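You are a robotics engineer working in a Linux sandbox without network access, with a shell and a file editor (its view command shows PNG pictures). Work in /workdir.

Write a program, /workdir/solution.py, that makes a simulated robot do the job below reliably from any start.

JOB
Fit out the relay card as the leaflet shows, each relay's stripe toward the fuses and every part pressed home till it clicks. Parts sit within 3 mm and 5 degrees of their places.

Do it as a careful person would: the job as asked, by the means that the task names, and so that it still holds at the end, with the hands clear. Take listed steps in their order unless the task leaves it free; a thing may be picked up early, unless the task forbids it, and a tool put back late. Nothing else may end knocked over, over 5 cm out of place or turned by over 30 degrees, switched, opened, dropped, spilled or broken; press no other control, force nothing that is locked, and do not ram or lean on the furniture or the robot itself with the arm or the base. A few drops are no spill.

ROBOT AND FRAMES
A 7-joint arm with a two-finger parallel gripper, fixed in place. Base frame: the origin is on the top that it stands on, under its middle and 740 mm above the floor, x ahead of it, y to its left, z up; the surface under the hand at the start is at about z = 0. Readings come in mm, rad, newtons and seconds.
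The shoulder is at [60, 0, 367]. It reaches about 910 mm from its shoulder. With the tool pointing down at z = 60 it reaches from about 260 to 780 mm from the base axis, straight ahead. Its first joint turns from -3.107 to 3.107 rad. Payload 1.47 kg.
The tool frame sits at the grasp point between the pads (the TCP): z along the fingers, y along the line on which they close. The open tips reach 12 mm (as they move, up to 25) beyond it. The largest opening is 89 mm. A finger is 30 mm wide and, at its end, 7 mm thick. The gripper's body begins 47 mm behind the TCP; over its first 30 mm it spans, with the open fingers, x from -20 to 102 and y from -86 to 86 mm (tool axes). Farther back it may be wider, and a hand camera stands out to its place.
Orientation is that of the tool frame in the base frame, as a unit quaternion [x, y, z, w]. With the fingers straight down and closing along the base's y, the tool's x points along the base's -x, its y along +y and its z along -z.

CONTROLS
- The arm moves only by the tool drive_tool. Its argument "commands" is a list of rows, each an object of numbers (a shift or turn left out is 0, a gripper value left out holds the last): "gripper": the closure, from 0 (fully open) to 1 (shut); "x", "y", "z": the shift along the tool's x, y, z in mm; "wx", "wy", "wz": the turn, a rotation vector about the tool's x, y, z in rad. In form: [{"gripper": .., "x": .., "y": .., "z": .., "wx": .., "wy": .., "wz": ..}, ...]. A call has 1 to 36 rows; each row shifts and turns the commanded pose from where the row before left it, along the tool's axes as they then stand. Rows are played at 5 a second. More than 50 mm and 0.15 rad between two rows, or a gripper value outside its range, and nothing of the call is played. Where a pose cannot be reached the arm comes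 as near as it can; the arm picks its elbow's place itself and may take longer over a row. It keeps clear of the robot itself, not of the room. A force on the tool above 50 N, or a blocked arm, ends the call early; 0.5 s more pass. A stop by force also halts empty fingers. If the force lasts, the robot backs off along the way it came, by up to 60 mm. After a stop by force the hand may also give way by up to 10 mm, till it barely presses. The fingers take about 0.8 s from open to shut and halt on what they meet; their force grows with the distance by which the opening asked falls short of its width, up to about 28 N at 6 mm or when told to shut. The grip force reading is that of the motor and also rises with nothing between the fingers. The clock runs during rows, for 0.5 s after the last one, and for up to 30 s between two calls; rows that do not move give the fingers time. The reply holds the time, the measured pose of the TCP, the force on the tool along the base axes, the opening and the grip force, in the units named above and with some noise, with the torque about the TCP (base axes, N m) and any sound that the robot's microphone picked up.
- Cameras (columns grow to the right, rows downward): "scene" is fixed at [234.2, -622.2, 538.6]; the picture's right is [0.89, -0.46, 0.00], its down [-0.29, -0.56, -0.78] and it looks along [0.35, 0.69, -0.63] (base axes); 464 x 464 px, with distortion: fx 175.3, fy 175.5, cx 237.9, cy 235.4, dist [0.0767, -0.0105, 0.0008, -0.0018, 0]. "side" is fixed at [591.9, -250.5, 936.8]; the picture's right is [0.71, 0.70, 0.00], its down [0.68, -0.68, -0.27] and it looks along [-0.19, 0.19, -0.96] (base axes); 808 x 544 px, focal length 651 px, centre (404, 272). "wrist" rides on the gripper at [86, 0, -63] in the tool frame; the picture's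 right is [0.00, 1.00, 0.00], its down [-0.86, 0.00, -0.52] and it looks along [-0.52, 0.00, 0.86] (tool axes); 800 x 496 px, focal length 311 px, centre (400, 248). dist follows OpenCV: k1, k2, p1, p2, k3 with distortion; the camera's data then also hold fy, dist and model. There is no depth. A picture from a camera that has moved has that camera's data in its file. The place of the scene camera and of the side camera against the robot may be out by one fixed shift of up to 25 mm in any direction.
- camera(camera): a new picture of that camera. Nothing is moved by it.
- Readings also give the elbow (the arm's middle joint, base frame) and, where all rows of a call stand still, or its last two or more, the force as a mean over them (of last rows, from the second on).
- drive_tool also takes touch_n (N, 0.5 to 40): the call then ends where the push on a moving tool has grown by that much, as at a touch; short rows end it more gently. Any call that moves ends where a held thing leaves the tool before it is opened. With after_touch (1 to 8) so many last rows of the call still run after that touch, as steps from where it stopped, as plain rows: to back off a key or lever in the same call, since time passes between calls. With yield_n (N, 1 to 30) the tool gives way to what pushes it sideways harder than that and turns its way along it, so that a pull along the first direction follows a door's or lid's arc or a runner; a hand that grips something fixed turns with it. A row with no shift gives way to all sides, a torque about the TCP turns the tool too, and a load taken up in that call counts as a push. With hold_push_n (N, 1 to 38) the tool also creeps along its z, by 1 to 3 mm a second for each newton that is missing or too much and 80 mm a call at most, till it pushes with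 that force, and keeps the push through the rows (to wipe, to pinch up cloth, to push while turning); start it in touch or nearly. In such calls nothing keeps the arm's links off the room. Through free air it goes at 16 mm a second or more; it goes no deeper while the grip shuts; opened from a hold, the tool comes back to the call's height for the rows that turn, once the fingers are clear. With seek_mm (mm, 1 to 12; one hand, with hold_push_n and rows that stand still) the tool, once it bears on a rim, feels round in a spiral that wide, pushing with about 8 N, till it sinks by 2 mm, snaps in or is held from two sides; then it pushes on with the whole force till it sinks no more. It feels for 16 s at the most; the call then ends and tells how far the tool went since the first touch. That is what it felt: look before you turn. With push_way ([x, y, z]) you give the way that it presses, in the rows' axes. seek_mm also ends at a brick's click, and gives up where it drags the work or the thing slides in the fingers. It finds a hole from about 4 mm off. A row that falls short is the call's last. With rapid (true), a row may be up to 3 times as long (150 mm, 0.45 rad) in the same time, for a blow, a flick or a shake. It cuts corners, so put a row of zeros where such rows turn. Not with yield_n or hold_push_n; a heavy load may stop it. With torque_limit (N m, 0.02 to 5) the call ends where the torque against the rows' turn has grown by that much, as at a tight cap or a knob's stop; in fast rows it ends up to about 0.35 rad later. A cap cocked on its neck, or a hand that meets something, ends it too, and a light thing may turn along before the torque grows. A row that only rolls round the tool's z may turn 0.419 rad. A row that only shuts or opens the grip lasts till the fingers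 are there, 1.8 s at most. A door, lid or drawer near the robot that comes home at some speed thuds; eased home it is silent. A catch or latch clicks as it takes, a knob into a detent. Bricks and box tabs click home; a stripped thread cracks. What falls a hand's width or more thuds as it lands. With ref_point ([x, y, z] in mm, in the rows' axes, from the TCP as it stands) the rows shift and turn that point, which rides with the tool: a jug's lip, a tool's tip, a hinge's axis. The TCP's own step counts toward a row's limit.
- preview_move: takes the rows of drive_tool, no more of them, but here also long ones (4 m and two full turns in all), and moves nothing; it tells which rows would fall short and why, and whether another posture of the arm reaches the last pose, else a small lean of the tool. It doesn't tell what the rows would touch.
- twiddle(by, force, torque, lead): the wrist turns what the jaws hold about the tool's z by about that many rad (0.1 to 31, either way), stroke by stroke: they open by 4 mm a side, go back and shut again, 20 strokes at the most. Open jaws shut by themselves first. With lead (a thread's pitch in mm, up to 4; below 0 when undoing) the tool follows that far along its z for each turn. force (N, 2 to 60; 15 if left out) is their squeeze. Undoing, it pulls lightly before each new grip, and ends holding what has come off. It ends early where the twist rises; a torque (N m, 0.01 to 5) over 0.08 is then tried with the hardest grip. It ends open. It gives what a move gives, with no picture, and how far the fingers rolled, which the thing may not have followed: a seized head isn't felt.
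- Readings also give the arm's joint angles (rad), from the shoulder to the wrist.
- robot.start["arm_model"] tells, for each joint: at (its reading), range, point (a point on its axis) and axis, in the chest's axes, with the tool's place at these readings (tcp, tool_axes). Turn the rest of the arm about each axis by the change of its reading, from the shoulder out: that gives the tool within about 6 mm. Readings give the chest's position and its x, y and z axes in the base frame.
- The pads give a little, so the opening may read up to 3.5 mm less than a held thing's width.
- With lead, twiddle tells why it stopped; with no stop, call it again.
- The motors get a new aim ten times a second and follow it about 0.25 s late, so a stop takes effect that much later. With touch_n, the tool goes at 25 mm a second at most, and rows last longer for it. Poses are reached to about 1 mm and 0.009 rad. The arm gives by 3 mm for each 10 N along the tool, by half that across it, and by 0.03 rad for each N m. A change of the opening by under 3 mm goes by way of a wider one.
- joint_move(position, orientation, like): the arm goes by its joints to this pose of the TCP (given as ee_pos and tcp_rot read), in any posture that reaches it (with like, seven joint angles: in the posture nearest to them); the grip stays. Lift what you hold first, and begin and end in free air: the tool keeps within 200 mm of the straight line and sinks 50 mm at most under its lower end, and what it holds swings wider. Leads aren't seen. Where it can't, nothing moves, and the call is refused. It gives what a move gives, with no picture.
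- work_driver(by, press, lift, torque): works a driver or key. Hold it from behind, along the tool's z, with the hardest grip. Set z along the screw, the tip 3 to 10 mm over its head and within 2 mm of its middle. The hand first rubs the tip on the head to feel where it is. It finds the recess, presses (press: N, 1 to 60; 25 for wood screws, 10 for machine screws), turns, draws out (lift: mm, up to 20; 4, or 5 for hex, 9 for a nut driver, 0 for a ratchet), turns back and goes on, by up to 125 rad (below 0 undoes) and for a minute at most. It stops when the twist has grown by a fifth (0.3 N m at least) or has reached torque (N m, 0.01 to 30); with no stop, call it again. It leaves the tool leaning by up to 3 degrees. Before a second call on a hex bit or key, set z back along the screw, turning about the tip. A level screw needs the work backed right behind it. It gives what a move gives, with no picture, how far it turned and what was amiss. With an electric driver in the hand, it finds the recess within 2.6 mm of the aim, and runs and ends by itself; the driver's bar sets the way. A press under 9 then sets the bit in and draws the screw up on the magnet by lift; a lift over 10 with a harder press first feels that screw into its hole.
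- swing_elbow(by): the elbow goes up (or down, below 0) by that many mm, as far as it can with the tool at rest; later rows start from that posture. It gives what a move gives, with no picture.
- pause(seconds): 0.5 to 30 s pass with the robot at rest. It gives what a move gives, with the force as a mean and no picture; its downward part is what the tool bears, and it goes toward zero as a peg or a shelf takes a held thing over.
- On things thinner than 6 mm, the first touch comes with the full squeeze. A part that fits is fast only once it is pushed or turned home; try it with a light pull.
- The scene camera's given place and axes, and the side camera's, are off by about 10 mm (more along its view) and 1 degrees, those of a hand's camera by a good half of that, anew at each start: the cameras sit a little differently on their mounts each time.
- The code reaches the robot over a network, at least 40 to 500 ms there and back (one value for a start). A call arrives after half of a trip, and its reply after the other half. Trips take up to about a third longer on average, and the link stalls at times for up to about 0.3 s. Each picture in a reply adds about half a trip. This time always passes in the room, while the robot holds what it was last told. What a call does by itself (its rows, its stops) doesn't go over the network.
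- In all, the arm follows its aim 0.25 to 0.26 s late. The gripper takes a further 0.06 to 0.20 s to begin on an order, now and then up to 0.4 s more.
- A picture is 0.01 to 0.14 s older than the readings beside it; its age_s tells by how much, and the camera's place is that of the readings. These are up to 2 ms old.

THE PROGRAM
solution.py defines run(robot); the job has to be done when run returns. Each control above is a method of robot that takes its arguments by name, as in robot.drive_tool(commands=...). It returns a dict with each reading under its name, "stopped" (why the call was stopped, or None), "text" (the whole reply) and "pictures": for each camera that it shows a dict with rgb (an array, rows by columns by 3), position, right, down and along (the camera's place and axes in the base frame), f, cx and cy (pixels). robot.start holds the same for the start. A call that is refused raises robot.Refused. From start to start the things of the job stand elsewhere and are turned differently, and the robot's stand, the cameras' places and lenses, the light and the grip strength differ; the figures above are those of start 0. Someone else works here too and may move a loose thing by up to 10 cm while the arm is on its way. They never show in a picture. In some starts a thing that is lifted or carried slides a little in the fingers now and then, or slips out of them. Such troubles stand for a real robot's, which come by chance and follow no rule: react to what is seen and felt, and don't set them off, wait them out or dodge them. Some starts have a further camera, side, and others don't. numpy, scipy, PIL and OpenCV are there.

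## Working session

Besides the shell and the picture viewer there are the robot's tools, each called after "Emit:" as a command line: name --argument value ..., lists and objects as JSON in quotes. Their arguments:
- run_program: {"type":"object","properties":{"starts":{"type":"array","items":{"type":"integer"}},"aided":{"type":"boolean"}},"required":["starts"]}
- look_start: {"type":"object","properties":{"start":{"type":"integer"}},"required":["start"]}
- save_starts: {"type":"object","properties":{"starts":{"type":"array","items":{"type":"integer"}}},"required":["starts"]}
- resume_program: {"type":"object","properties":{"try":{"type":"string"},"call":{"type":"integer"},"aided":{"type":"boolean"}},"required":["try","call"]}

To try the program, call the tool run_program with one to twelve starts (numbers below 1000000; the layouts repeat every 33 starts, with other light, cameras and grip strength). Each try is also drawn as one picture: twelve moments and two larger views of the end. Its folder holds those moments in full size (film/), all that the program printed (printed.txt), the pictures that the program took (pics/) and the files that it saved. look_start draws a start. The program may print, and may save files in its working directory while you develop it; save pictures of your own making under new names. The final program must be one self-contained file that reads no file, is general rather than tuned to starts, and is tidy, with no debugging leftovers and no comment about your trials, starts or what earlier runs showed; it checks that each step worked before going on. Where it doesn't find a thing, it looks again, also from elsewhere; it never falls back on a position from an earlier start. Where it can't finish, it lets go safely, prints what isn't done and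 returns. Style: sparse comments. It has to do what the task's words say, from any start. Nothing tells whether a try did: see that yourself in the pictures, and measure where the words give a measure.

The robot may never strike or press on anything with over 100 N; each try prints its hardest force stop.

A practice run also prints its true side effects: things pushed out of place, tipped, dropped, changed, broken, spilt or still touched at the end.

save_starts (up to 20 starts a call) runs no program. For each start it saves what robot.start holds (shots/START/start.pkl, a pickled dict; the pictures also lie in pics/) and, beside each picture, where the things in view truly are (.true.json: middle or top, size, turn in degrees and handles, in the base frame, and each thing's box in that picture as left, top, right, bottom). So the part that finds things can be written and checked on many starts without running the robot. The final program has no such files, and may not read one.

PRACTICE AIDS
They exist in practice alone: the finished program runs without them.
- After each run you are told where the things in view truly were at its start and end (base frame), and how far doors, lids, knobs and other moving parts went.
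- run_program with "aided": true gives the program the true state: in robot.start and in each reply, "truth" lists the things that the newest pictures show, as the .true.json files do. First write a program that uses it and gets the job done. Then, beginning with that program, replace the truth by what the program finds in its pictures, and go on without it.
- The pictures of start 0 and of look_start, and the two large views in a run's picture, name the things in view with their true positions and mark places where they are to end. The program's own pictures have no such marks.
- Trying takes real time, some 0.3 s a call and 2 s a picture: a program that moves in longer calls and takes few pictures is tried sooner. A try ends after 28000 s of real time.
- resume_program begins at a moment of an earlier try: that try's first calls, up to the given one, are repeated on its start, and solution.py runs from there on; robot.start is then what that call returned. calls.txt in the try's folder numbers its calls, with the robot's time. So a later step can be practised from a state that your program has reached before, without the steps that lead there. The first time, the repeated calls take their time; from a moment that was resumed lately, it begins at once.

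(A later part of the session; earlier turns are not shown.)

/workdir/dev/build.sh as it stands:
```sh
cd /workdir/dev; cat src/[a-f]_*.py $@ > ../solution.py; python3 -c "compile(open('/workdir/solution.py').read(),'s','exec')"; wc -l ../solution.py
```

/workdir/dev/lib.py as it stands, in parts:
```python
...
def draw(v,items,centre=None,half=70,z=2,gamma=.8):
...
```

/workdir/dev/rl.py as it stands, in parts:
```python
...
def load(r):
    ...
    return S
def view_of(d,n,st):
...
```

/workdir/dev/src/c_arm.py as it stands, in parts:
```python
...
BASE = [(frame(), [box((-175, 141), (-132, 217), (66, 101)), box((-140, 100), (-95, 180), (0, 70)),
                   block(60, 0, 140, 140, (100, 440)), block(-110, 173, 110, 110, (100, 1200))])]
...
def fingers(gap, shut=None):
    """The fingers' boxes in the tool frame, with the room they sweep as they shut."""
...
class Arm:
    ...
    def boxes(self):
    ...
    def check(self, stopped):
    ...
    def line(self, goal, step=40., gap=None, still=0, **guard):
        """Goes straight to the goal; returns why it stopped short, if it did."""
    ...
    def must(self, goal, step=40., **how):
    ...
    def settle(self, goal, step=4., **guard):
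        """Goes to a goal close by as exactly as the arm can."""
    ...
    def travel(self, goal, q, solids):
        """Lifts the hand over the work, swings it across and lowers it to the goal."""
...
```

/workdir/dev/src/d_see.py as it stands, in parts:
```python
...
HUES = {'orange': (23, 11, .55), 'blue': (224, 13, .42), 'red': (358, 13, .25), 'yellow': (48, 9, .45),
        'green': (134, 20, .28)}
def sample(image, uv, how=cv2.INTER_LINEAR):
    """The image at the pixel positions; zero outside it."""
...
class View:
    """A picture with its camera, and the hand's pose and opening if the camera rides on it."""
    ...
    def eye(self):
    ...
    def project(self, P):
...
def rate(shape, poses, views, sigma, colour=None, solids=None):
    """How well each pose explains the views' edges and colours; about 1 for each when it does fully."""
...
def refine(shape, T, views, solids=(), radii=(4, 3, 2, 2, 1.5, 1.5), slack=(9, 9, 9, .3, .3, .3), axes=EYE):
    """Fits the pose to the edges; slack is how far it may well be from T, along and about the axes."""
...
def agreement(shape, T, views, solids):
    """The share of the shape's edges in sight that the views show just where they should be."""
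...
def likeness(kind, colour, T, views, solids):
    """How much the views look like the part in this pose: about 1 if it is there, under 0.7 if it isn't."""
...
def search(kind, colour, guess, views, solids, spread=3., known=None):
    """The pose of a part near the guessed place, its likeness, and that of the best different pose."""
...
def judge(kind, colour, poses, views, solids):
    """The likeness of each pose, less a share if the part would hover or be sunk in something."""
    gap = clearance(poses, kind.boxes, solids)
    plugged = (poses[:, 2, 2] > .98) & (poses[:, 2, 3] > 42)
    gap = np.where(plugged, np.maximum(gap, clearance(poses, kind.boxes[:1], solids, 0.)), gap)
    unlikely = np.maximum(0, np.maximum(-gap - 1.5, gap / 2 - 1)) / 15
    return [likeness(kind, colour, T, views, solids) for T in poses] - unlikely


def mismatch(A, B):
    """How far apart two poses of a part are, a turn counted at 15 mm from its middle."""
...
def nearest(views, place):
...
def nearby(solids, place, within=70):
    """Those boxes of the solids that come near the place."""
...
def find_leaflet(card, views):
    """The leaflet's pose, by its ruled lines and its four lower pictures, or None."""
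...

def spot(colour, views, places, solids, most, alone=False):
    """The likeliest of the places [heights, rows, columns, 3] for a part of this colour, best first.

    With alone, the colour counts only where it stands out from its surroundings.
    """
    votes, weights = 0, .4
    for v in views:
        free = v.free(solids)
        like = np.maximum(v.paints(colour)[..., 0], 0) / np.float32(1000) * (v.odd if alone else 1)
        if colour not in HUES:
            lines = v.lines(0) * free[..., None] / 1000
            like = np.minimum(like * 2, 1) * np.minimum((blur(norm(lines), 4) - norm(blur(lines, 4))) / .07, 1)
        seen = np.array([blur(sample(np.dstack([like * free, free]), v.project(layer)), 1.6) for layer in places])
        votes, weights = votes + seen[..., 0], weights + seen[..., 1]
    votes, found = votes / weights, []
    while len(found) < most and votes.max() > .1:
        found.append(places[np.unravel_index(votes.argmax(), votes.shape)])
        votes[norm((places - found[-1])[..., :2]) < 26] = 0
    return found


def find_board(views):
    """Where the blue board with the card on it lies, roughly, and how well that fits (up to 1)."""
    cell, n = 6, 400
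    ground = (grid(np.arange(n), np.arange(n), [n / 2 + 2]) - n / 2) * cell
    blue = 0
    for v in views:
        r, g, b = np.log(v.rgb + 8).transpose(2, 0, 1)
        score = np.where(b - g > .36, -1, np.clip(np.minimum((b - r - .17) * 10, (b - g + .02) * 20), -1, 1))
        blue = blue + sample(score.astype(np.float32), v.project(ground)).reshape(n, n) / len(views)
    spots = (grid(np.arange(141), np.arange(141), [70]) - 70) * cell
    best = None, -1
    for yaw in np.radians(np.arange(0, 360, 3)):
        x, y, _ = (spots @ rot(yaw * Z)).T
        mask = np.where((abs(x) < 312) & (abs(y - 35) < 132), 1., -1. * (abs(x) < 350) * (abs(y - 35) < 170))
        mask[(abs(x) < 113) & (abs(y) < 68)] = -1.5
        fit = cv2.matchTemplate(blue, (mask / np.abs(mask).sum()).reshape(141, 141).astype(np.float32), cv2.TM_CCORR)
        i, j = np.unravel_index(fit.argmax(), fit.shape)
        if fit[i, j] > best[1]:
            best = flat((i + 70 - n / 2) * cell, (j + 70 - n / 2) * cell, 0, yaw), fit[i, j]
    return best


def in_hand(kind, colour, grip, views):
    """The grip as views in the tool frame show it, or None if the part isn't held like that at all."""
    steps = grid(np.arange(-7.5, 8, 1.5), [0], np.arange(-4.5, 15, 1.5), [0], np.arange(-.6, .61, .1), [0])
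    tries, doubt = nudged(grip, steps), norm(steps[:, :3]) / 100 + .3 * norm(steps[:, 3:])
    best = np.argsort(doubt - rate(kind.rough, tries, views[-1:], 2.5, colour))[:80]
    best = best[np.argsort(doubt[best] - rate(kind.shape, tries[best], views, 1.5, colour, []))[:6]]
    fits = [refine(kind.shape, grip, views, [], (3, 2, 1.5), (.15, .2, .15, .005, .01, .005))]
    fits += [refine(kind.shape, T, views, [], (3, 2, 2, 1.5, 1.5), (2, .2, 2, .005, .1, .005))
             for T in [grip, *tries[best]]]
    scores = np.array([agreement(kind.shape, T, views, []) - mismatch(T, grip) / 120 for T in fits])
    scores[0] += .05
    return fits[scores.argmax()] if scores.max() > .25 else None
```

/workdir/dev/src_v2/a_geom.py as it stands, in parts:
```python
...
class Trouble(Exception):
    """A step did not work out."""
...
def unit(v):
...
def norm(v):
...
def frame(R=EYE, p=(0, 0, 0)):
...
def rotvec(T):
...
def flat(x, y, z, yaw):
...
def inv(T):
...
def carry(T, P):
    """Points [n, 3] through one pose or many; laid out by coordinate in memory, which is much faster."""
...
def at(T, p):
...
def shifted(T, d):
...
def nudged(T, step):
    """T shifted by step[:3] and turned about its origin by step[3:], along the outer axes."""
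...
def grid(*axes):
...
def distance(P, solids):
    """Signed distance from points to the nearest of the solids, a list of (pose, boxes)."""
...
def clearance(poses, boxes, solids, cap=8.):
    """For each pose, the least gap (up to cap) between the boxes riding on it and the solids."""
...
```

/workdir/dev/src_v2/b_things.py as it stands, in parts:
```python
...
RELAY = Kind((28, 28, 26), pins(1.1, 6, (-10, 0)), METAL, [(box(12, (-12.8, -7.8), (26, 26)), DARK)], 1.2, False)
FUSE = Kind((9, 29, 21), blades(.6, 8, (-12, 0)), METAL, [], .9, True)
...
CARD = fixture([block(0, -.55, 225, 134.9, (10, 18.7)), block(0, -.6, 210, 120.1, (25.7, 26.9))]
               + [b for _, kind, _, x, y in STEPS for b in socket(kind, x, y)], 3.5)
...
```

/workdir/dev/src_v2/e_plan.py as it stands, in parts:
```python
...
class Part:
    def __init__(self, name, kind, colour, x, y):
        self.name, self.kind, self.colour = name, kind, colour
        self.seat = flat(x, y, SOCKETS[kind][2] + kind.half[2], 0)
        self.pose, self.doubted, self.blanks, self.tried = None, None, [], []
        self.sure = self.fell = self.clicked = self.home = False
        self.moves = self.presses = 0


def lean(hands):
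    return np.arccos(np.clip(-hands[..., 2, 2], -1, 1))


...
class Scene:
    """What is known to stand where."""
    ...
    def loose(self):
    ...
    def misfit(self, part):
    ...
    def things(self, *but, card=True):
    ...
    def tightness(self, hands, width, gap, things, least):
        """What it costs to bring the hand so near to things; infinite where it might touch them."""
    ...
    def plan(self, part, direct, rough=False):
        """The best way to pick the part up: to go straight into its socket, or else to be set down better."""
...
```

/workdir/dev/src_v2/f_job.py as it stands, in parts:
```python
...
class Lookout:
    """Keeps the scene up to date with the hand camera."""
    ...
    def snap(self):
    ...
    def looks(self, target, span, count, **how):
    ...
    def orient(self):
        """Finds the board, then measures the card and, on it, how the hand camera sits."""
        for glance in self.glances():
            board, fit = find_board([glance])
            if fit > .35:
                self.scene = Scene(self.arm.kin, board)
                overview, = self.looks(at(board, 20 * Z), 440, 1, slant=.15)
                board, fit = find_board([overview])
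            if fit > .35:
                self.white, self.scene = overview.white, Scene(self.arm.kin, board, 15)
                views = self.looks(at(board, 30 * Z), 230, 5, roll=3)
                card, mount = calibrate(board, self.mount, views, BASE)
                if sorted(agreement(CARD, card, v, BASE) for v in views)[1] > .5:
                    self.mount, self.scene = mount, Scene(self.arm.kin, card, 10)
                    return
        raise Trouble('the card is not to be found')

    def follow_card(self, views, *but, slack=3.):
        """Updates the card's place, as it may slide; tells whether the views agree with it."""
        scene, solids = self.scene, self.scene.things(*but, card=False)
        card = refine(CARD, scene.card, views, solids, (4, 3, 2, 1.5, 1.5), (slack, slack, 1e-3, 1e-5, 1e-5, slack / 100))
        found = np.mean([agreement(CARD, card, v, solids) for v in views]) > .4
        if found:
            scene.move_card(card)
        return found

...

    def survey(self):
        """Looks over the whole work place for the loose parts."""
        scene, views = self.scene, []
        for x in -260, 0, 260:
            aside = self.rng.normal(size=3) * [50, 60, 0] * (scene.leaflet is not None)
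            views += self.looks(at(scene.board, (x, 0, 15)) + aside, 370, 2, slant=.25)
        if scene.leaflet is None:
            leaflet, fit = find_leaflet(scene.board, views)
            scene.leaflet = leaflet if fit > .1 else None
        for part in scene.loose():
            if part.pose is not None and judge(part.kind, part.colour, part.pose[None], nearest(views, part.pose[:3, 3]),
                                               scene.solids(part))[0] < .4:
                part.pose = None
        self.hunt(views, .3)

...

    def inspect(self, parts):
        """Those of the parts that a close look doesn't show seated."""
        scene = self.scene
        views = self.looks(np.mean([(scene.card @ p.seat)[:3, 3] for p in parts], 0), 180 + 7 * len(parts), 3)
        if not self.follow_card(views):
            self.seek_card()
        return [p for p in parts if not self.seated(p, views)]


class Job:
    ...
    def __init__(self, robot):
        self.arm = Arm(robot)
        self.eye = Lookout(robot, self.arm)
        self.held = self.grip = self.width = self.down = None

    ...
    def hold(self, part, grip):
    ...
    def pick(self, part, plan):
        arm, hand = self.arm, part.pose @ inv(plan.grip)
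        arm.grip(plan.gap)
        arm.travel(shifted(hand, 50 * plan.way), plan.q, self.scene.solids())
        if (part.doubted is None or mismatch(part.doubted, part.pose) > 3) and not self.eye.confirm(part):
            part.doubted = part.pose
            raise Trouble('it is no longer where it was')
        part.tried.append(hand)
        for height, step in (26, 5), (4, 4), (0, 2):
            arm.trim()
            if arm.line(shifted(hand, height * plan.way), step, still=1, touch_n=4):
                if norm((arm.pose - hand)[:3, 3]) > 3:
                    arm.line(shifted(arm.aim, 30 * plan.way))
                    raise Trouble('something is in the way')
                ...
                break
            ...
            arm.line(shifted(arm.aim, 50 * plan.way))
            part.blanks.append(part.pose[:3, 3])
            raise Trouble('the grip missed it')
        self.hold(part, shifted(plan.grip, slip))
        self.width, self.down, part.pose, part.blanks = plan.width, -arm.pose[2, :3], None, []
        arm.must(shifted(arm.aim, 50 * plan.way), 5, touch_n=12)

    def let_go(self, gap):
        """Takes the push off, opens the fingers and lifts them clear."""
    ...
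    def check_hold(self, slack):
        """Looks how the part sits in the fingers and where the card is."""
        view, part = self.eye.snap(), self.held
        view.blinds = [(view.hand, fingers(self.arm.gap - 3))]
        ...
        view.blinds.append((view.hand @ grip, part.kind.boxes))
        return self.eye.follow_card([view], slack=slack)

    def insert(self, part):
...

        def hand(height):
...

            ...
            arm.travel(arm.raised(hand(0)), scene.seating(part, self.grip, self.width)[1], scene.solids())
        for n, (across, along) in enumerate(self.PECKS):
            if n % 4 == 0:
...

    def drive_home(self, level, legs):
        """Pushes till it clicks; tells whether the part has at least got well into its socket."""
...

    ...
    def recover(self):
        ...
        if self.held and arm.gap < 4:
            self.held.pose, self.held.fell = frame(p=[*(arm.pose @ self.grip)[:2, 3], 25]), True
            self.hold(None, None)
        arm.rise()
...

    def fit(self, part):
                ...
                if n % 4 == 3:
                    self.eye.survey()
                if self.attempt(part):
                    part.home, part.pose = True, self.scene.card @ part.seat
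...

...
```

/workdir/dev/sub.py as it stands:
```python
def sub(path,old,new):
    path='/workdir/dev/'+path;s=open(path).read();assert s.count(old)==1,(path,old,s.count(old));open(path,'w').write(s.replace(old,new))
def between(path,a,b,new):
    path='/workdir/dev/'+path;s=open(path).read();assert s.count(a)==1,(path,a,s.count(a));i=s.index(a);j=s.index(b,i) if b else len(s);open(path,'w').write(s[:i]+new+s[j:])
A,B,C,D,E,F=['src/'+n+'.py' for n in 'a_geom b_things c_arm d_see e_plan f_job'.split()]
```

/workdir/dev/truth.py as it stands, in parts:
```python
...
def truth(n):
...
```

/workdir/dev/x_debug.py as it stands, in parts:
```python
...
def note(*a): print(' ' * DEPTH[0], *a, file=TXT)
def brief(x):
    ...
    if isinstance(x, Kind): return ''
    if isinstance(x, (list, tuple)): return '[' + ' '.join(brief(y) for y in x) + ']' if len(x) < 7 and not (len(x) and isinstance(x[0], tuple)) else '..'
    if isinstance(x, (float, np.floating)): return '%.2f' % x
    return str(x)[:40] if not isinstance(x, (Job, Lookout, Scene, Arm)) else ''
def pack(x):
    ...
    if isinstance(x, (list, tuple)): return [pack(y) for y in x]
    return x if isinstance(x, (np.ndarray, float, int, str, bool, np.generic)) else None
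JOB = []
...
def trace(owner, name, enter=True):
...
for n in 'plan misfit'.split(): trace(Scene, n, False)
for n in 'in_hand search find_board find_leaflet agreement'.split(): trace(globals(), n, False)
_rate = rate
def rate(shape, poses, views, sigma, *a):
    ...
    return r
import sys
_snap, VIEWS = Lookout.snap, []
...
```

```bash
cd /workdir/dev; cat > /tmp/e1.py <<'E'
exec(open('/workdir/dev/sub.py').read())
between(D,'def in_hand(',None,'''def in_hand(kind, colour, grip, view):
    """The grip as a view in the tool frame shows it, or None if the part isn't held like that at all."""
    steps = grid(np.arange(-7.5, 8, 1.5), [0], np.arange(-4.5, 15, 1.5), [0], np.arange(-.6, .61, .1), [0])
    tries, doubt = nudged(grip, steps), norm(steps[:, :3]) / 100 + .3 * norm(steps[:, 3:])
    best = np.argsort(doubt - rate(kind.rough, tries, [view], 2.5, colour))[:80]
    best = best[np.argsort(doubt[best] - rate(kind.shape, tries[best], [view], 1.5, colour, []))[:6]]
    fits = [refine(kind.shape, grip, [view], [], (3, 2, 1.5), (.15, .2, .15, .005, .01, .005))]
    fits += [refine(kind.shape, T, [view], [], (3, 2, 2, 1.5, 1.5), (2, .2, 2, .005, .1, .005))
             for T in [grip, *tries[best]]]
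    scores = np.array([agreement(kind.shape, T, [view], []) - mismatch(T, grip) / 120 for T in fits])
    scores[0] += .06
    return fits[scores.argmax()] if scores.max() > .25 else None
''')
sub(D,'''    plugged = (poses[:, 2, 2] > .98) & (poses[:, 2, 3] > 42)
    gap = np.where(plugged, np.maximum(gap, clearance(poses, kind.boxes[:1], solids, 0.)), gap)
''','''    on_socket = poses[:, 2, 3] > 40
    gap = np.where(on_socket, np.maximum(gap, clearance(poses, kind.boxes[:1], solids, 0.)), gap)
''')
sub(D,'''def find_board(views):
    """Where the blue board with the card on it lies, roughly, and how well that fits (up to 1)."""
    cell, n = 6, 400
    ground = (grid(np.arange(n), np.arange(n), [n / 2 + 2]) - n / 2) * cell
    blue = 0
    for v in views:
        r, g, b = np.log(v.rgb + 8).transpose(2, 0, 1)
        score = np.where(b - g > .36, -1, np.clip(np.minimum((b - r - .17) * 10, (b - g + .02) * 20), -1, 1))
        blue = blue + sample(score.astype(np.float32), v.project(ground)).reshape(n, n) / len(views)
''','''def find_board(view):
    """Where the blue board with the card on it lies, roughly, and how well that fits (up to 1)."""
    cell, n = 6, 400
    ground = (grid(np.arange(n), np.arange(n), [n / 2 + 2]) - n / 2) * cell
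    r, g, b = np.log(view.rgb + 8).transpose(2, 0, 1)
    blue = np.where(b - g > .36, -1, np.clip(np.minimum((b - r - .17) * 10, (b - g + .02) * 20), -1, 1))
    blue = sample(blue.astype(np.float32), view.project(ground)).reshape(n, n)
''')
sub(E,'''        self.pose, self.doubted, self.blanks, self.tried = None, None, [], []
        self.sure = self.fell = self.clicked = self.home = False
        self.moves = self.presses = 0
''','''        self.pose = self.doubted = None
        # Where it was looked for in vain, where the fingers shut on nothing, and the hand poses tried on it.
        self.blanks, self.misses, self.tried = [], [], []
        self.sure = self.clicked = self.home = False
        self.moves = self.presses = 0
''')
sub(E,'''def lean(hands):''','''def count_near(places, pose):
    return sum(norm(place - pose[:3, 3]) < 15 for place in places)


def lean(hands):''')
sub(F,'find_board([glance])','find_board(glance)');sub(F,'find_board([overview])','find_board(overview)')
sub(F,'sorted(agreement(CARD, card, v, BASE) for v in views)[1] > .5','sorted(agreement(CARD, card, [v], BASE) for v in views)[1] > .42')
between(F,'        card = refine(CARD, scene.card, views, solids, (4, 3, 2, 1.5, 1.5)','        if found:\n            scene.move_card','''        slack = slack, slack, 1e-3, 1e-5, 1e-5, slack / 100
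        card = refine(CARD, scene.card, views, solids, (4, 3, 2, 1.5, 1.5), slack)
        found = agreement(CARD, card, views, solids) > .33
''')
between(F,'    def survey(self):','    def inspect(self','''    def survey(self, vary=True):
        """Looks over the whole work place for the leaflet and the loose parts."""
        scene, views = self.scene, []
        for x in -260, 0, 260:
            aside = vary * self.rng.normal(size=3) * [50, 60, 0]
            views += self.looks(at(scene.board, (x, 0, 15)) + aside, 370, 2, slant=.25)
        leaflet = find_leaflet(scene.board, views)
        if leaflet is not None:
            scene.leaflet = leaflet
        last = {p: p.pose for p in scene.loose() if p.pose is not None}
        for part, pose in last.items():
            if judge(part.kind, part.colour, pose[None], nearest(views, pose[:3, 3]), scene.solids(part))[0] < .5:
                part.pose = None
        self.hunt(views, layers(scene.board, 560, 340), .45, 1)
        for part in last:
            if part.pose is None:
                part.pose = last[part]

    def hunt(self, views, places, least, fewest):
        """Gives each missing part the likeliest of the places, if the fewest views or more show it there."""
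        scene = self.scene
        covers = scene.things(card=False)
        for colours in ['orange'], ['blue'], ['red'], ['yellow'], ['green'], ['white', 'grey']:
            missing, fits = [p for p in scene.loose() if p.pose is None and p.colour in colours], []
            if not missing:
                continue
            most = len(missing) + (1 if colours[0] in HUES else 2)
            spots = spot(colours[0], views, places, covers + [(scene.card, CARD.boxes[:2])], most)
            if any(p.tried or p.blanks for p in missing):
                on_card = spot(colours[0], views, places, covers, most + 3, alone=True)
                spots += [s for s in on_card if all(norm(s - t) > 10 for t in spots)]
            for place, part in itertools.product(spots, missing):
                if len(nearest(views, place)) >= fewest:
                    pose, score, _ = search(part.kind, part.colour, place, nearest(views, place), scene.solids(), 4)
                    doubt = .1 * count_near(part.blanks + part.misses, pose)
                    if score - doubt / 2 > least:
                        fits.append((score - doubt, part, pose))
            for _, part, pose in sorted(fits, key=lambda fit: -fit[0]):
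                others = [(p.pose, p.kind.boxes) for p in scene.parts if p.pose is not None]
                if part.pose is None and clearance(pose[None], part.kind.boxes[:1], others)[0] > -3:
                    part.pose = pose

    def identify(self, part, views):
        """Fits the part afresh around where it is thought to be, or gives that place up."""
        place, solids = part.pose[:3, 3], self.scene.solids(part)
        pose, score, second = search(part.kind, part.colour, place, views, solids, known=part.pose)
        if score - .15 * count_near(part.misses, pose) > max(.55, .7 - .04 * len(part.blanks)):
            part.pose, part.sure = pose, score - second > .08
        else:
            part.pose = None
            part.blanks.append(place)

    def locate(self, part):
        """Measures the part and its neighbours from close by."""
        scene = self.scene
        for _ in range(7):
            if part.pose is None:
                self.survey()
            on_card = at(scene.card, (self.rng.uniform(-80, 80), 0, 40))
            place = on_card if part.pose is None else part.pose[:3, 3]
            views = self.looks(place, 185, 3)
            if norm(place - scene.card[:3, 3]) < 130:
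                self.follow_card(views, part)
            near = [p for p in scene.loose() if p.pose is not None and norm(p.pose[:3, 3] - place) < 90]
            for p in sorted(near, key=lambda p: p is not part):
                self.identify(p, views)
            found = part.pose is not None
            self.hunt(views, layers(frame(p=place * [1, 1, 0]), 160, 160), .62, 2)
            if found:
                return
        raise Trouble('it is not to be found')

    def confirm(self, part):
        """Whether one view from here shows the part where it is thought to be."""
        views, solids = [self.snap()], self.scene.solids(part)
        pose = refine(part.kind.shape, part.pose, views, solids, slack=(3, 3, .1, .01, .01, .2))
        return mismatch(pose, part.pose) < 3 and likeness(part.kind, part.colour, pose, views, solids) > .55

    def seated(self, part, views):
        """Whether the part sits right down in its socket, the right way round."""
        scene, kind = self.scene, part.kind
        solids = nearby(scene.solids(part), (scene.card @ part.seat)[:3, 3])
        yaws = np.arange(4 if kind is RELAY else 1) * np.pi / 2
        tries = scene.card @ part.seat @ flat(0, 0, *grid([0, 2, 4, 7, 10], yaws).T)
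        best = tries[rate(kind.shape, tries, views, 1.5, part.colour, solids).argmax()]
        part.pose = refine(kind.shape, best, views, solids)
        return scene.misfit(part) < 2.5 and likeness(kind, part.colour, part.pose, views, solids) > .55

''')
sub(D,'''def spot(colour''','''def layers(middle, x, y):
    """Places around a pose on the table, out to x and y, at the heights at which parts may lie."""
    xs, ys, zs = np.arange(-x, x + 1, 4), np.arange(-y, y + 1, 4), [6, 16, 28, 40, 52]
    return carry(middle, grid(zs, xs, ys)[:, [1, 2, 0]]).reshape(len(zs), len(xs), len(ys), 3)


def spot(colour''')
sub(F,'self.held = self.grip = self.width = self.down = None','self.held = self.grip = self.first_grip = self.width = None')
sub(F,'''        arm.grip(plan.gap)
        arm.travel(shifted(hand, 50 * plan.way), plan.q, self.scene.solids())
''','''        part.tried.append(hand)
        arm.grip(plan.gap)
        arm.travel(shifted(hand, 50 * plan.way), plan.q, self.scene.solids())
''')
sub(F,'''            part.doubted = part.pose
            raise Trouble('it is no longer where it was')
        part.tried.append(hand)
''','''            part.doubted = part.pose
            part.tried.pop()
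            raise Trouble('it is no longer where it was')
''')
sub(F,"part.blanks.append(part.pose[:3, 3])\n            raise Trouble('the grip missed it')","part.misses.append(part.pose[:3, 3])\n            raise Trouble('the grip missed it')")
sub(F,"        self.width, self.down, part.pose, part.blanks = plan.width, -arm.pose[2, :3], None, []\n","        self.first_grip, self.width = self.grip, plan.width\n        part.pose, part.blanks, part.misses = None, [], []\n")
between(F,'        view, part = self.eye.snap(), self.held','        return self.eye.follow_card([view]','''        view, part, blinds = self.eye.snap(), self.held, fingers(self.arm.gap - 3)
        view.pose, view.blinds = self.eye.mount, [(frame(), blinds)]
        grip = in_hand(part.kind, part.colour, self.first_grip, view)
        if grip is None:
            raise Trouble('it sits badly in the fingers')
        self.hold(part, grip)
        view.pose, view.blinds = view.hand @ self.eye.mount, [(view.hand, blinds), (view.hand @ grip, part.kind.boxes)]
''')
sub(F,'''            self.held.pose, self.held.fell = frame(p=[*(arm.pose @ self.grip)[:2, 3], 25]), True
''','''            place = (arm.pose @ self.grip)[:3, 3] * [1, 1, 0] + 20 * Z
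            self.held.pose = frame(p=place + 22 * Z * (distance(place, [(self.scene.card, CARD.boxes)]) < 5))
''')
sub(F,'''        self.eye.survey()
        for _ in range(2):''','''        self.eye.survey(vary=False)
        for _ in range(2):''')
E
python3 /tmp/e1.py; python3 t_peck.py 016 | cut -c1-1200
```

```text
relay pecks 31 first ok 31 of 31
 in   (-1.2,0.1|5.5) (-0.1,-0.2|5.4) (-0.0,0.6|5.6) (-0.3,-0.7|4.1) (0.1,0.1|5.3) (0.2,-0.3|5.3) (-0.2,-0.1|5.2) (0.7,-0.5|5.4) (0.5,-0.9|6.3) (1.0,-0.4|5.0) (-0.0,0.2|5.4) (0.3,-0.4|5.2) (0.7,0.2|5.2) (0.2,0.6|4.9) (0.1,0.0|6.4) (-0.1,0.2|4.9) (-0.5,0.5|5.4) (-0.4,0.0|5.0) (0.5,-0.2|5.2) (0.0,0.1|5.6) (-0.2,0.3|5.2) (0.4,0.1|5.0) (0.1,-0.1|6.4) (-0.1,0.1|5.4) (-0.2,0.1|5.1) (0.0,0.0|5.3) (0.1,-0.3|5.2) (0.4,0.2|5.0) (0.1,0.6|5.5) (0.3,0.4|5.4) (0.1,0.1|5.5)
 rim  
fuse pecks 37 first ok 27 of 31
 in   (-0.3,-0.0|4.4) (-0.3,0.3|5.4) (0.8,0.5|6.3) (-0.2,-0.0|5.0) (-3.2,-0.4|1.3) (0.1,0.0|4.8) (-0.4,0.4|4.5) (1.3,-0.0|4.4) (0.1,0.0|8.8) (-0.9,0.3|4.3) (-0.7,0.7|5.5) (0.5,0.1|5.4) (0.1,0.1|4.8) (0.3,0.4|5.1) (0.2,0.1|4.8) (-2.9,-0.7|1.3) (0.2,0.1|6.6) (-0.1,0.5|5.2) (-0.6,0.1|4.6) (-0.2,0.2|4.7) (0.0,0.7|4.8) (-0.3,0.5|5.4) (0.2,0.2|5.4) (0.1,0.4|4.9) (-0.1,-0.1|5.1) (0.3,0.2|4.8) (-0.5,0.4|5.3) (0.6,0.2|5.2) (0.3,0.2|5.1) (-0.0,0.1|6.7) (-0.0,0.5|5.6)
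 rim  100(0.4,0.4|11.4) 102(-0.1,-0.4|13.2) 102(-0.1,0.3|12.9) 106(0.7,-0.4|12.3) 106(1.0,0.2|12.4) 118(1.3,0.1|11.5)
terminal pecks 49 first ok 13 of 20
 in   (-0.2,-0.7|5.6) (-0.0,0.2|4.3) (-1.0,-0.2|5.5) (0.2,0.3|5.1) (0.0,1.0|5.7) (0.0,0.7|5.4) (0.1,0.2|4.6) (0.3,0.4|4.8) (-0.2,0.7|4.6) (0.8,-0.0|5.8) (0.5,0.7|5.0) (-0.2,0.1|5.7) (-0.1,0.8|5.2) (-0.2,0.5|4.7) (0.5,0.8|4.9) (-0.2,0.4|5.0) (0.3,0.2|5.3) (0.0,0.4|5.2) (-0.6,0.7|4.7)
 rim  100(-0.2,0.4|6.5) 100(-0.2,0.5|6.5) 100(-0.1,-0.6|6.0) 100(1.1,2.9|8.1) 100(0.8,0.5|7.6) 100(-0.7,0.1|7.2) 100(-0.4,-3.4|8.4) 100(0.2,3.6|8.3) 104(-0.3,-0.2|6.3) 104(-0.0,1.8|7.2) 104(-0.0,1.3|6.2) 104(-0.1,1.8|7.2) 104(0.0,-0.1|6.4) 104(-0.4,1.0|6.3) 104(2.2,0.9|8.3) 104(0.9,4.5|8.2) 104(0.8,-3.5|8.5) 104(-0.2,1.2|6.8) 104(1.2,-1.1|7.7) 104(1.4,1.8|7.5) 104(-0.0,-0.7|7.0) 104(0.4,4.9|8.2) 104(-0.6,-5.4|8.3) 115(-0.0,0.9|6.1) 118(-0.3,0.9|6.1) 121(0.6,1.2|6.0) t99(-0.1,0.8|5.8) t99(-0.1,0.9|6.1) t99(0.1,1.5|7.5) t99(-0.2,-0.1|6.3)
```

```bash
cd /workdir/dev; grep -v 'agreement\|  rate\|REFUSED' ../runs/016_start103/trace.txt | grep -B62 -A4 "snap V111" | cut -c1-170
```

```text
    misfit  yellow fuse -> 0.78 0s
   seated  yellow fuse [V96 V97 V98] -> True 0s
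  =inspect -> [] 24s
 =attempt -> True 72s
 attempt  green fuse
  locate  green fuse
   snap V99 call 504
   snap V100 call 509
   snap V101 call 514
   search  green [ 173.  -156.     8.5] [V99 V100 V101] .. -> [T[ 171.9 -155.2    8.1] r[ 35.3  64.1 -60.4] 0.88 0.25] 1s
  plan  green fuse True -> Plan c5.5 w29 g43 tilt30 at[-12.   0.  24.] way[0.1 0.  1. ] 1s
  pick  green fuse Plan c5.5 w29 g43 tilt30 at[-12.   0.  24.] way[0.1 0.  1. ]
   #518 drive n4  [ 181.  -157.2   84.7] F [-0.1  0.5  0.3] g 43.4 0.0  
    snap V102 call 519
   confirm  green fuse -> True 2s
   #520 drive n6 4 [ 178.9 -157.8   59.7] F [ 0.6 -0.1 -0.5] g 43.4 0.2  
   #521 drive n7 4 [ 177.3 -161.1   38.1] F [-0.6 -1.  -1. ] g 43.4 0.1  
   #522 drive n4 4 [ 175.4 -158.8   33.8] F [ 0.5  0.2 -0.4] g 43.4 0.1  
   #523 drive n5  [ 175.5 -159.    33.8] F [ 0.2 -1.  -0.1] g 29.5 28.3  
   #524 drive n10 12 [ 179.8 -156.1   84.5] F [-0.3  0.3  0.1] g 29.5 28.2  
  insert  green fuse
   snap V103 call 529
   in_hand  green T[-12.6   0.   22.9] r[  -0. -150.   -0.] V103 [-0.1  0.   0.8] -> T[-12.5   0.1  23.1] r[   0.  -149.9    0.1] 0s
   follow_card  [V103] -> True 0s
   snap V104 call 531
   in_hand  green T[-12.5   0.1  23.1] r[   0.  -149.9    0.1] V104 [-0.1  0.   0.8] -> T[-12.5   0.1  23.3] r[   0.1 -149.7    0.2] 1s
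   follow_card  [V104] -> True 0s
   #532 drive n4 12 [ 457.8 -246.6   80.1] F [ 0.6  0.4 -0.4] g 29.5 28.1  
   #533 drive n15 9 [ 458.9 -246.5   69.3] F [ 4.  -2.  -2.1] g 29.5 27.7 @15: touch 
   drive_home  65.10 12.00
    #534 drive n13 21.1 [ 458.7 -246.9   64.6] F [-0.8  3.  14.9] g 29.5 28.3  snap
   =drive_home -> True 8s
   let_go  38.00
    #535 drive n2  [ 458.9 -246.8   64.8] F [ 5.9 -1.2 -2. ] g 29.5 27.7  
    #536 drive n5  [ 458.9 -246.8   64.7] F [-0.1  0.7 -0.4] g 37.9 0.1  
   snap V105 call 538
  confirm  green fuse -> True 2s
 =attempt -> True 101s
 attempt  short terminal block
  locate  short terminal block
   snap V106 call 543
   snap V107 call 547
   snap V108 call 550
   search  grey [ 343.4 -425.6   25.7] [V106 V107 V108] .. -> [T[ 343.6 -425.3   25.4] r[ -0.4   1.5 115.1] 1.03 0.40] 1s
  plan  short terminal block True -> Plan c0.8 w15 g29 tilt0 at[ 0.   0.  25.7] way[-0.  0.  1.] 4s
  pick  short terminal block Plan c0.8 w15 g29 tilt0 at[ 0.   0.  25.7] way[-0.  0.  1.]
    snap V109 call 556
   confirm  short terminal block -> True 2s
   #557 drive n6 4 [ 343.5 -425.6   76.6] F [-1.2  0.   0.3] g 28.5 0.0  
   #558 drive n7 4 [ 344.2 -425.2   55.2] F [ 0.9  0.  -0.6] g 28.5 0.1  
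   #559 drive n4 4 [ 345.2 -424.2   51. ] F [ 0.2 -0.3 -0.4] g 28.5 0.0  
   #560 drive n5  [ 345.2 -424.2   51.1] F [ 0.4 -0.7  0.1] g 15.3 28.0  
   #561 drive n10 12 [ 345.2 -424.1  101.3] F [ 0.2 -0.3  0. ] g 15.3 27.7  
  insert  short terminal block
   snap V110 call 566
   in_hand  grey T[ 1.6  0.  25.6] r[127.3 127.3   0. ] V110 [-0.  0.  1.] -> T[ 1.6  0.  25.7] r[127.2 127.3  -0.1] 0s
   follow_card  [V110] -> True 0s
   #567 drive n5  [ 434.9 -247.3   91.8] F [-0.6 -0.2 -0.4] g 0.0 23.1 @5: the held thing left the tool 
   !! insert Trouble('it has slipped out of the fingers')
  !! attempt Trouble('it has slipped out of the fingers')
 attempt  short terminal block
  locate  short terminal block
   snap V111 call 573
   snap V112 call 577
   snap V113 call 581
   follow_card  [V111 V112 V113] short terminal block -> True 0s
   search  grey [ 435.  -245.6   25. ] [V111 V112 V113] .. -> [T[ 436.2 -247.9   35.6] r[178.9   2.6  11.1] -0.56 0.00] 1s
```

```bash
cd /workdir/dev; cat > /tmp/e2.py <<'E'
exec(open('/workdir/dev/sub.py').read())
between(F,'        for n, (across, along) in enumerate(self.PECKS):','    def drive_home','''        for across, along in self.PECKS:
            if np.isinf(scene.tightness(hand(0)[None], self.width, self.width + 9, scene.things(), .5)[0]):
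                raise Trouble('it has slid too far in the fingers')
            arm.must(hand(legs + 14), 15, still=1)
            self.check_hold(.5)
            closing = unit(arm.aim[:3, 1] * [1, 1, 0])
            aside = along * closing + across * np.cross(closing, Z)
            arm.settle(shifted(hand(legs + 3), aside), touch_n=12)
            arm.clicked = False
            arm.line(shifted(hand(-2), aside), 1.2, touch_n=9)
            arm.check(None)
            # Legs that enter meet the catch about 5 mm short of home; legs beside the socket meet nothing.
            short = (arm.pose - hand(0))[2, 3]
            entered = short < legs / 2 + 3 and (short > 2.8 or not aside.any())
            if (arm.clicked or entered) and self.drive_home(hand(0)[2, 3], legs):
                part.clicked = arm.clicked
                return self.let_go(self.width + 9)
            arm.must(shifted(hand(legs + 3), aside), still=1)
        raise Trouble('it will not go in')

''')
sub('x_debug.py',"for n in 'in_hand search find_board find_leaflet agreement'.split(): trace(globals(), n, False)","for n in 'in_hand search find_board find_leaflet'.split(): trace(globals(), n, False)")
between('x_debug.py','_rate = rate','import sys','''def peek(name, callers):
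    f = globals()[name]
    def g(*a):
        r = f(*a)
        if sys._getframe(1).f_code.co_name in callers: note(name, '%.2f' % r)
        return r
    globals()[name] = g
peek('agreement', ('follow_card', '<genexpr>')); peek('likeness', ('confirm', 'seated'))
''')
sub('x_debug.py',"else '..'\n","else '..'\n    if isinstance(x, np.ndarray) and x.ndim > 2: return '..'\n")
sub('x_debug.py',"    return x if isinstance(x, (np.ndarray, float","    if isinstance(x, np.ndarray) and x.size > 99: return None\n    return x if isinstance(x, (np.ndarray, float")
E
python3 /tmp/e2.py
cat > x_resume.py <<'E'

RESUME = {RESUMES}
_run2 = run
def run(robot):
    p = np.array(robot.start['ee_pos'])
    for name, call in RESUME:
        d = pickle.load(open('/workdir/runs/%s/log.pkl' % name, 'rb'))
        i = [k for k, l in enumerate(d['log']) if l.get('n', 1e9) <= call][-1]
        if norm(np.array(d['log'][i]['out']['ee_pos']) - p) < 3: break
    else: print('no match'); return
    st = [l['state'] for l in d['log'][i:] if l.get('state')][0]
    class R:
        start = {**d['start'], **{k: v for k, v in robot.start.items() if k != 'pictures'}}
        Refused = robot.Refused
        def __getattr__(s, n): return getattr(robot, n)
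    def orient(self):
        self.listed = inv(frame(Rot.from_quat(d['start']['tcp_rot']).as_matrix(), d['start']['ee_pos'])) @ View(d['start']['pictures']['wrist']).pose
        self.mount, self.white = st['mount'], st['white']
        S = self.scene = Scene(self.arm.kin, st['board'], 10); S.card, S.leaflet = st['card'], st['leaflet']
        for q in S.parts:
            q.pose, q.home = st['parts'][q.name]
        q = S.loose()[0]; q.tried.append(frame())
        if q.pose is not None and q.pose[2, 3] == 25 and distance(q.pose[:3, 3], [(S.card, CARD.boxes)]) < 5: q.pose = shifted(q.pose, 17 * Z)
    _survey = Lookout.survey
    Lookout.orient, Lookout.survey = orient, lambda self, vary=True: _survey(self) if vary else None
    _run2(R())
E
sh build.sh; python3 lint.py; sed 's/{RESUMES}/[("016_start103",568)]/' x_resume.py > /tmp/xr.py; sh build.sh x_debug.py /tmp/xr.py; sed -n 560,576p ../runs/016_start103/calls.txt | cut -c1-150;  grep -v 'agreement\|  rate\|REFUSED' ../runs/016_start106/trace.txt | grep -B42 -A4 "snap V163" | cut -c1-170
```

```text
1535 ../solution.py
unused run
1661 ../solution.py
560 1196.2 s drive_tool
561 1199.0 s drive_tool
562 1200.3 s drive_tool
563 1203.7 s joint_move
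564 1206.8 s joint_move
565 1208.0 s drive_tool
566 1208.4 s camera
567 1211.2 s drive_tool
568 1213.0 s drive_tool
569 1214.2 s drive_tool
570 1217.0 s drive_tool
571 1219.6 s joint_move
572 1220.8 s drive_tool
573 1221.1 s camera
574 1223.2 s drive_tool
575 1226.2 s joint_move
576 1227.3 s drive_tool
   !! pick Unreachable('there is no free way')
  !! attempt Unreachable('there is no free way')
 attempt  green fuse
  locate  green fuse
   snap V157 call 730
   snap V158 call 734
   snap V159 call 738
   search  green [186.2 403.8  13.4] [V157 V158 V159] .. -> [T[186.4 403.8  13.2] r[ 40.7  84.5 -37.6] 0.96 0.07] 1s
  plan  green fuse True -> Plan c5.7 w29 g43 tilt37 at[-12.    0.   25.4] way[-0. -0.  1.] 1s
  pick  green fuse Plan c5.7 w29 g43 tilt37 at[-12.    0.   25.4] way[-0. -0.  1.]
   #743 drive n4  [193.9 391.5  87.5] F [0.2 0.6 0.3] g 43.4 0.1  
    snap V160 call 744
   confirm  green fuse -> True 1s
   #745 drive n6 4 [193.7 393.5  64.4] F [0.3 0.  0.4] g 43.4 0.0  
   #746 drive n7 4 [194.6 392.9  41.3] F [0.5 0.2 0.1] g 43.4 0.1  
   #747 drive n3 4 [194.8 392.8  37.9] F [ 1.   0.4 -0.3] g 43.4 0.1  
   #748 drive n5  [194.8 392.9  37.9] F [ 0.3 -0.2  0.9] g 29.1 27.5  
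   #749 drive n10 12 [193.4 392.2  86.6] F [ 0.2  0.  -0.6] g 29.1 27.6  
  insert  green fuse
   snap V161 call 755
   in_hand  green T[-11.9   0.   25.7] r[  -0.  -142.5   -0. ] V161 [-0.1 -0.   0.7] -> T[-11.9  -0.1  25.8] r[  -0.1 -142.5   -0.1] 0s
   follow_card  [V161] -> True 0s
   snap V162 call 757
   in_hand  green T[-11.9  -0.1  25.8] r[  -0.1 -142.5   -0.1] V162 [-0.1 -0.   0.7] -> T[-11.9  -0.   25.8] r[  -0.1 -142.5   -0.1] 0s
   follow_card  [V162] -> True 0s
   #758 drive n4 12 [495.5 246.4  80.1] F [0.9 0.  0.2] g 28.6 27.8  
   #759 drive n15 9 [495.9 245.9  76.7] F [ 0.3 -0.4  0.3] g 28.6 27.3 @8: touch 
   #760 drive n2  [495.8 245.8  79. ] F [1.1 0.2 0.1] g 28.6 27.7  
   #761 drive n2 12 [495.6 245.7  79.9] F [0.2 0.6 0.5] g 28.6 28.5  
   #762 drive n15 9 [496.  246.4  76.9] F [-0.2 -0.8  0.5] g 28.6 27.9 @8: touch 
   #763 drive n2  [495.8 246.2  78.8] F [ 0.  -0.3  0.3] g 28.6 28.1  
   #764 drive n2 12 [493.6 245.7  79.4] F [ 1.  -0.1 -0.1] g 28.6 28.0  
   #765 drive n15 9 [492.2 245.6  65.7] F [-1.1 -0.2  1. ] g 28.6 27.9 @15: touch 
   drive_home  64.56 12.00
    #766 drive n9 18.0 [495.6 246.3  64. ] F [ 1.  -1.8 14.7] g 28.6 27.8  
    #767 drive n4 12.3 [498.1 246.6  61.3] F [ 3.5 -1.3 13.8] g 28.6 27.7  
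   =drive_home -> True 8s
   let_go  38.00
    #768 drive n2  [498.3 246.9  61.2] F [-1.1 -0.8  3.1] g 28.6 27.1  
    #769 drive n5  [498.4 247.   60.5] F [-1.1  0.7  0.2] g 37.9 0.1  
 =attempt -> False 95s
 survey 
  snap V163 call 776
  snap V164 call 779
  snap V165 call 782
  snap V166 call 785
  snap V167 call 788
```

```bash
cd /workdir/dev; cat > /tmp/t2.py <<'E'
exec(open('/workdir/dev/rl.py').read())
d=load('/workdir/runs/016_start106');ims=[]
for l in d['log']:
    if l['f']=='in_hand' and l['args'][3][1] in (161,162):
        st=l['state'];v=view_of(d,l['args'][3][1],st);g=l['args'][2];tr=v.truth.get('green fuse')
        hand=v.hand;v.pose=st['mount'];v.blinds=[(frame(),fingers(v.gap-3))]
        n=in_hand(FUSE,'green',g,v);tip=[0,0,-22.5]
        print(n[:3,3],np.degrees(rotvec(n)),at(hand@n,tip)-at(hand@g,tip), tr and (tr['centre'], at(hand@n,[0,0,-6]),at(hand@g,[0,0,-6])))
        ims+=[draw(v,[(FUSE.shape,T)],g[:3,3],70,3) for T in (g,n)]
cv2.imwrite('a.jpg',np.hstack(ims))
E
python3 /tmp/t2.py
```

```text
[-14.62  -0.04  29.04] [  -0.1  -147.45   -0.16] [-6.16  0.03 -0.89] ([467.0, 246.0, 122.0], array([465.92, 246.11, 121.41]), array([470.66, 246.11, 122.37]))
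[-14.14  -0.    28.53] [  -0.09 -147.93   -0.16] [-5.62 -0.11 -0.66] ([467.0, 246.0, 70.0], array([466.56, 245.88,  70.12]), array([470.61, 245.98,  70.86]))
```

View /workdir/dev/a.jpg

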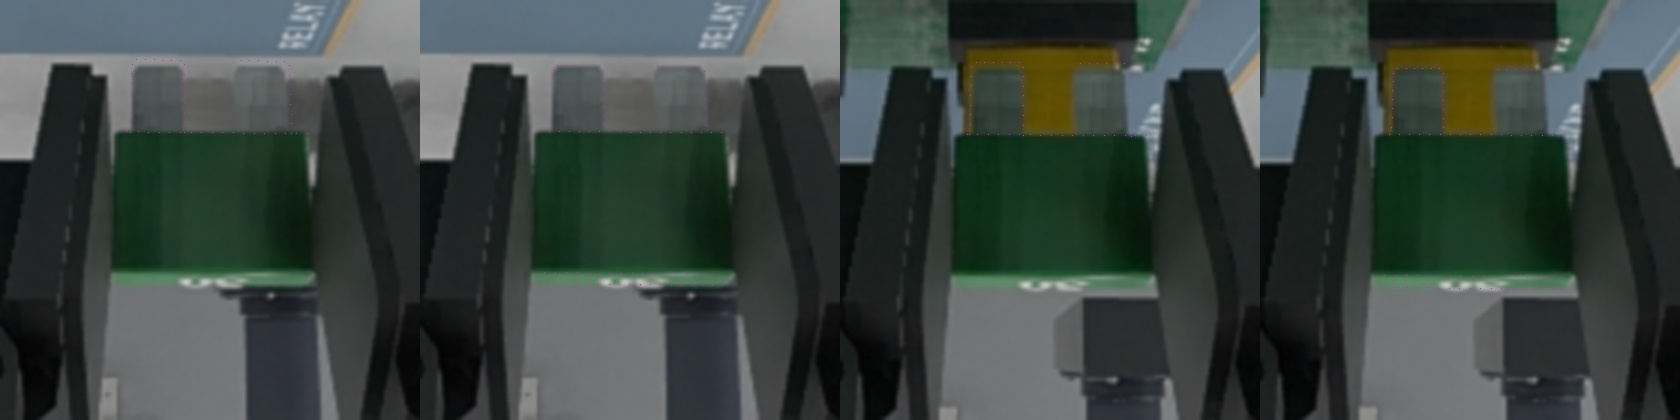

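Emit:
resume_program --try "016_start103" --call 568 --aided true

```text
start 103: the program ran to its end; ended at 2786 s after 733 calls; force stops 0; side effects: none; picture: runs/017_start103/film.png
truly, at the start (base frame, mm): orange relay middle [670.0, -234.0, 27.0], turned -144.0 degrees; blue relay middle [713.0, -498.0, 14.0], turned 173.0 degrees; white relay middle [502.0, -422.0, 27.0], turned 30.0 degrees; red fuse middle [545.0, -365.0, 14.0], turned -101.0 degrees; yellow fuse middle [318.0, -385.0, 14.0], turned 151.0 degrees; green fuse middle [169.0, -151.0, 7.0], turned -79.0 degrees; short terminal block middle [343.0, -425.0, 22.0], turned 115.0 degrees; long terminal block middle [610.0, -286.0, 22.0], turned -11.0 degrees; relay card leaflet middle [462.0, -576.0, 133.0], turned 180.0 degrees; relay kit board middle [470.0, -310.0, 12.0], turned -180.0 degrees; relay card middle [470.0, -275.0, 25.0], turned -180.0 degrees
truly, at the end (base frame, mm): orange relay middle [534.0, -300.0, 50.0], turned -178.0 degrees; blue relay middle [469.0, -302.0, 49.0], turned -178.0 degrees; white relay middle [404.0, -305.0, 49.0], turned -178.0 degrees; red fuse middle [549.0, -239.0, 46.0], turned -178.0 degrees; yellow fuse middle [170.0, -394.0, 23.0], turned 151.0 degrees; green fuse middle [186.0, -403.0, 14.0], turned -31.0 degrees; short terminal block middle [433.0, -244.0, 42.0], turned -178.0 degrees; long terminal block middle [389.0, -246.0, 42.0], turned 2.0 degrees; relay card middle [468.0, -272.0, 25.0], turned -178.0 degrees; relay kit board middle [470.0, -310.0, 12.0], turned 180.0 degrees
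long terminal block: it has slipped out of the fingers
green fuse: the grip missed it
green fuse: the grip missed it
green fuse: stopped in row 3: the force on the tool changed by as much as was asked; the commanded pose now lies on the row's line, as far along as the tool got
green fuse: it is not to be found
], q[k], solids)
    ~~~~~~~~~~~~~~~^^^^^^^^^^^^^^^^^^^^^^^^^^^^^^^
  File "solution.py", line 493, in travel
    self.swing(q, top)
    ~~~~~~~~~~^^^^^^^^
  File "solution.py", line 476, in swing
    stopped = self.call('joint_move', position=T[:3, 3].tolist(), like=q.tolist(),
                        orientation=Rot.from_matrix(T[:3, :3]).as_quat().tolist())
  File "solution.py", line 394, in call
    self.now = getattr(self.robot, name)(**args)
               ~~~~~~~~~~~~~~~~~~~~~~~~~^^^^^^^^
  File "solution.py", line 1603, in f
    if time.time() - T0 > 3000: raise RuntimeError('DEV TIME CAP')
                                ^^^^^^^^^^^^^^^^^^^^^^^^^^^^^^^^^^
RuntimeError: DEV TIME CAP

calls 732 views 190 real 3014 cpu 487 MB 496
```

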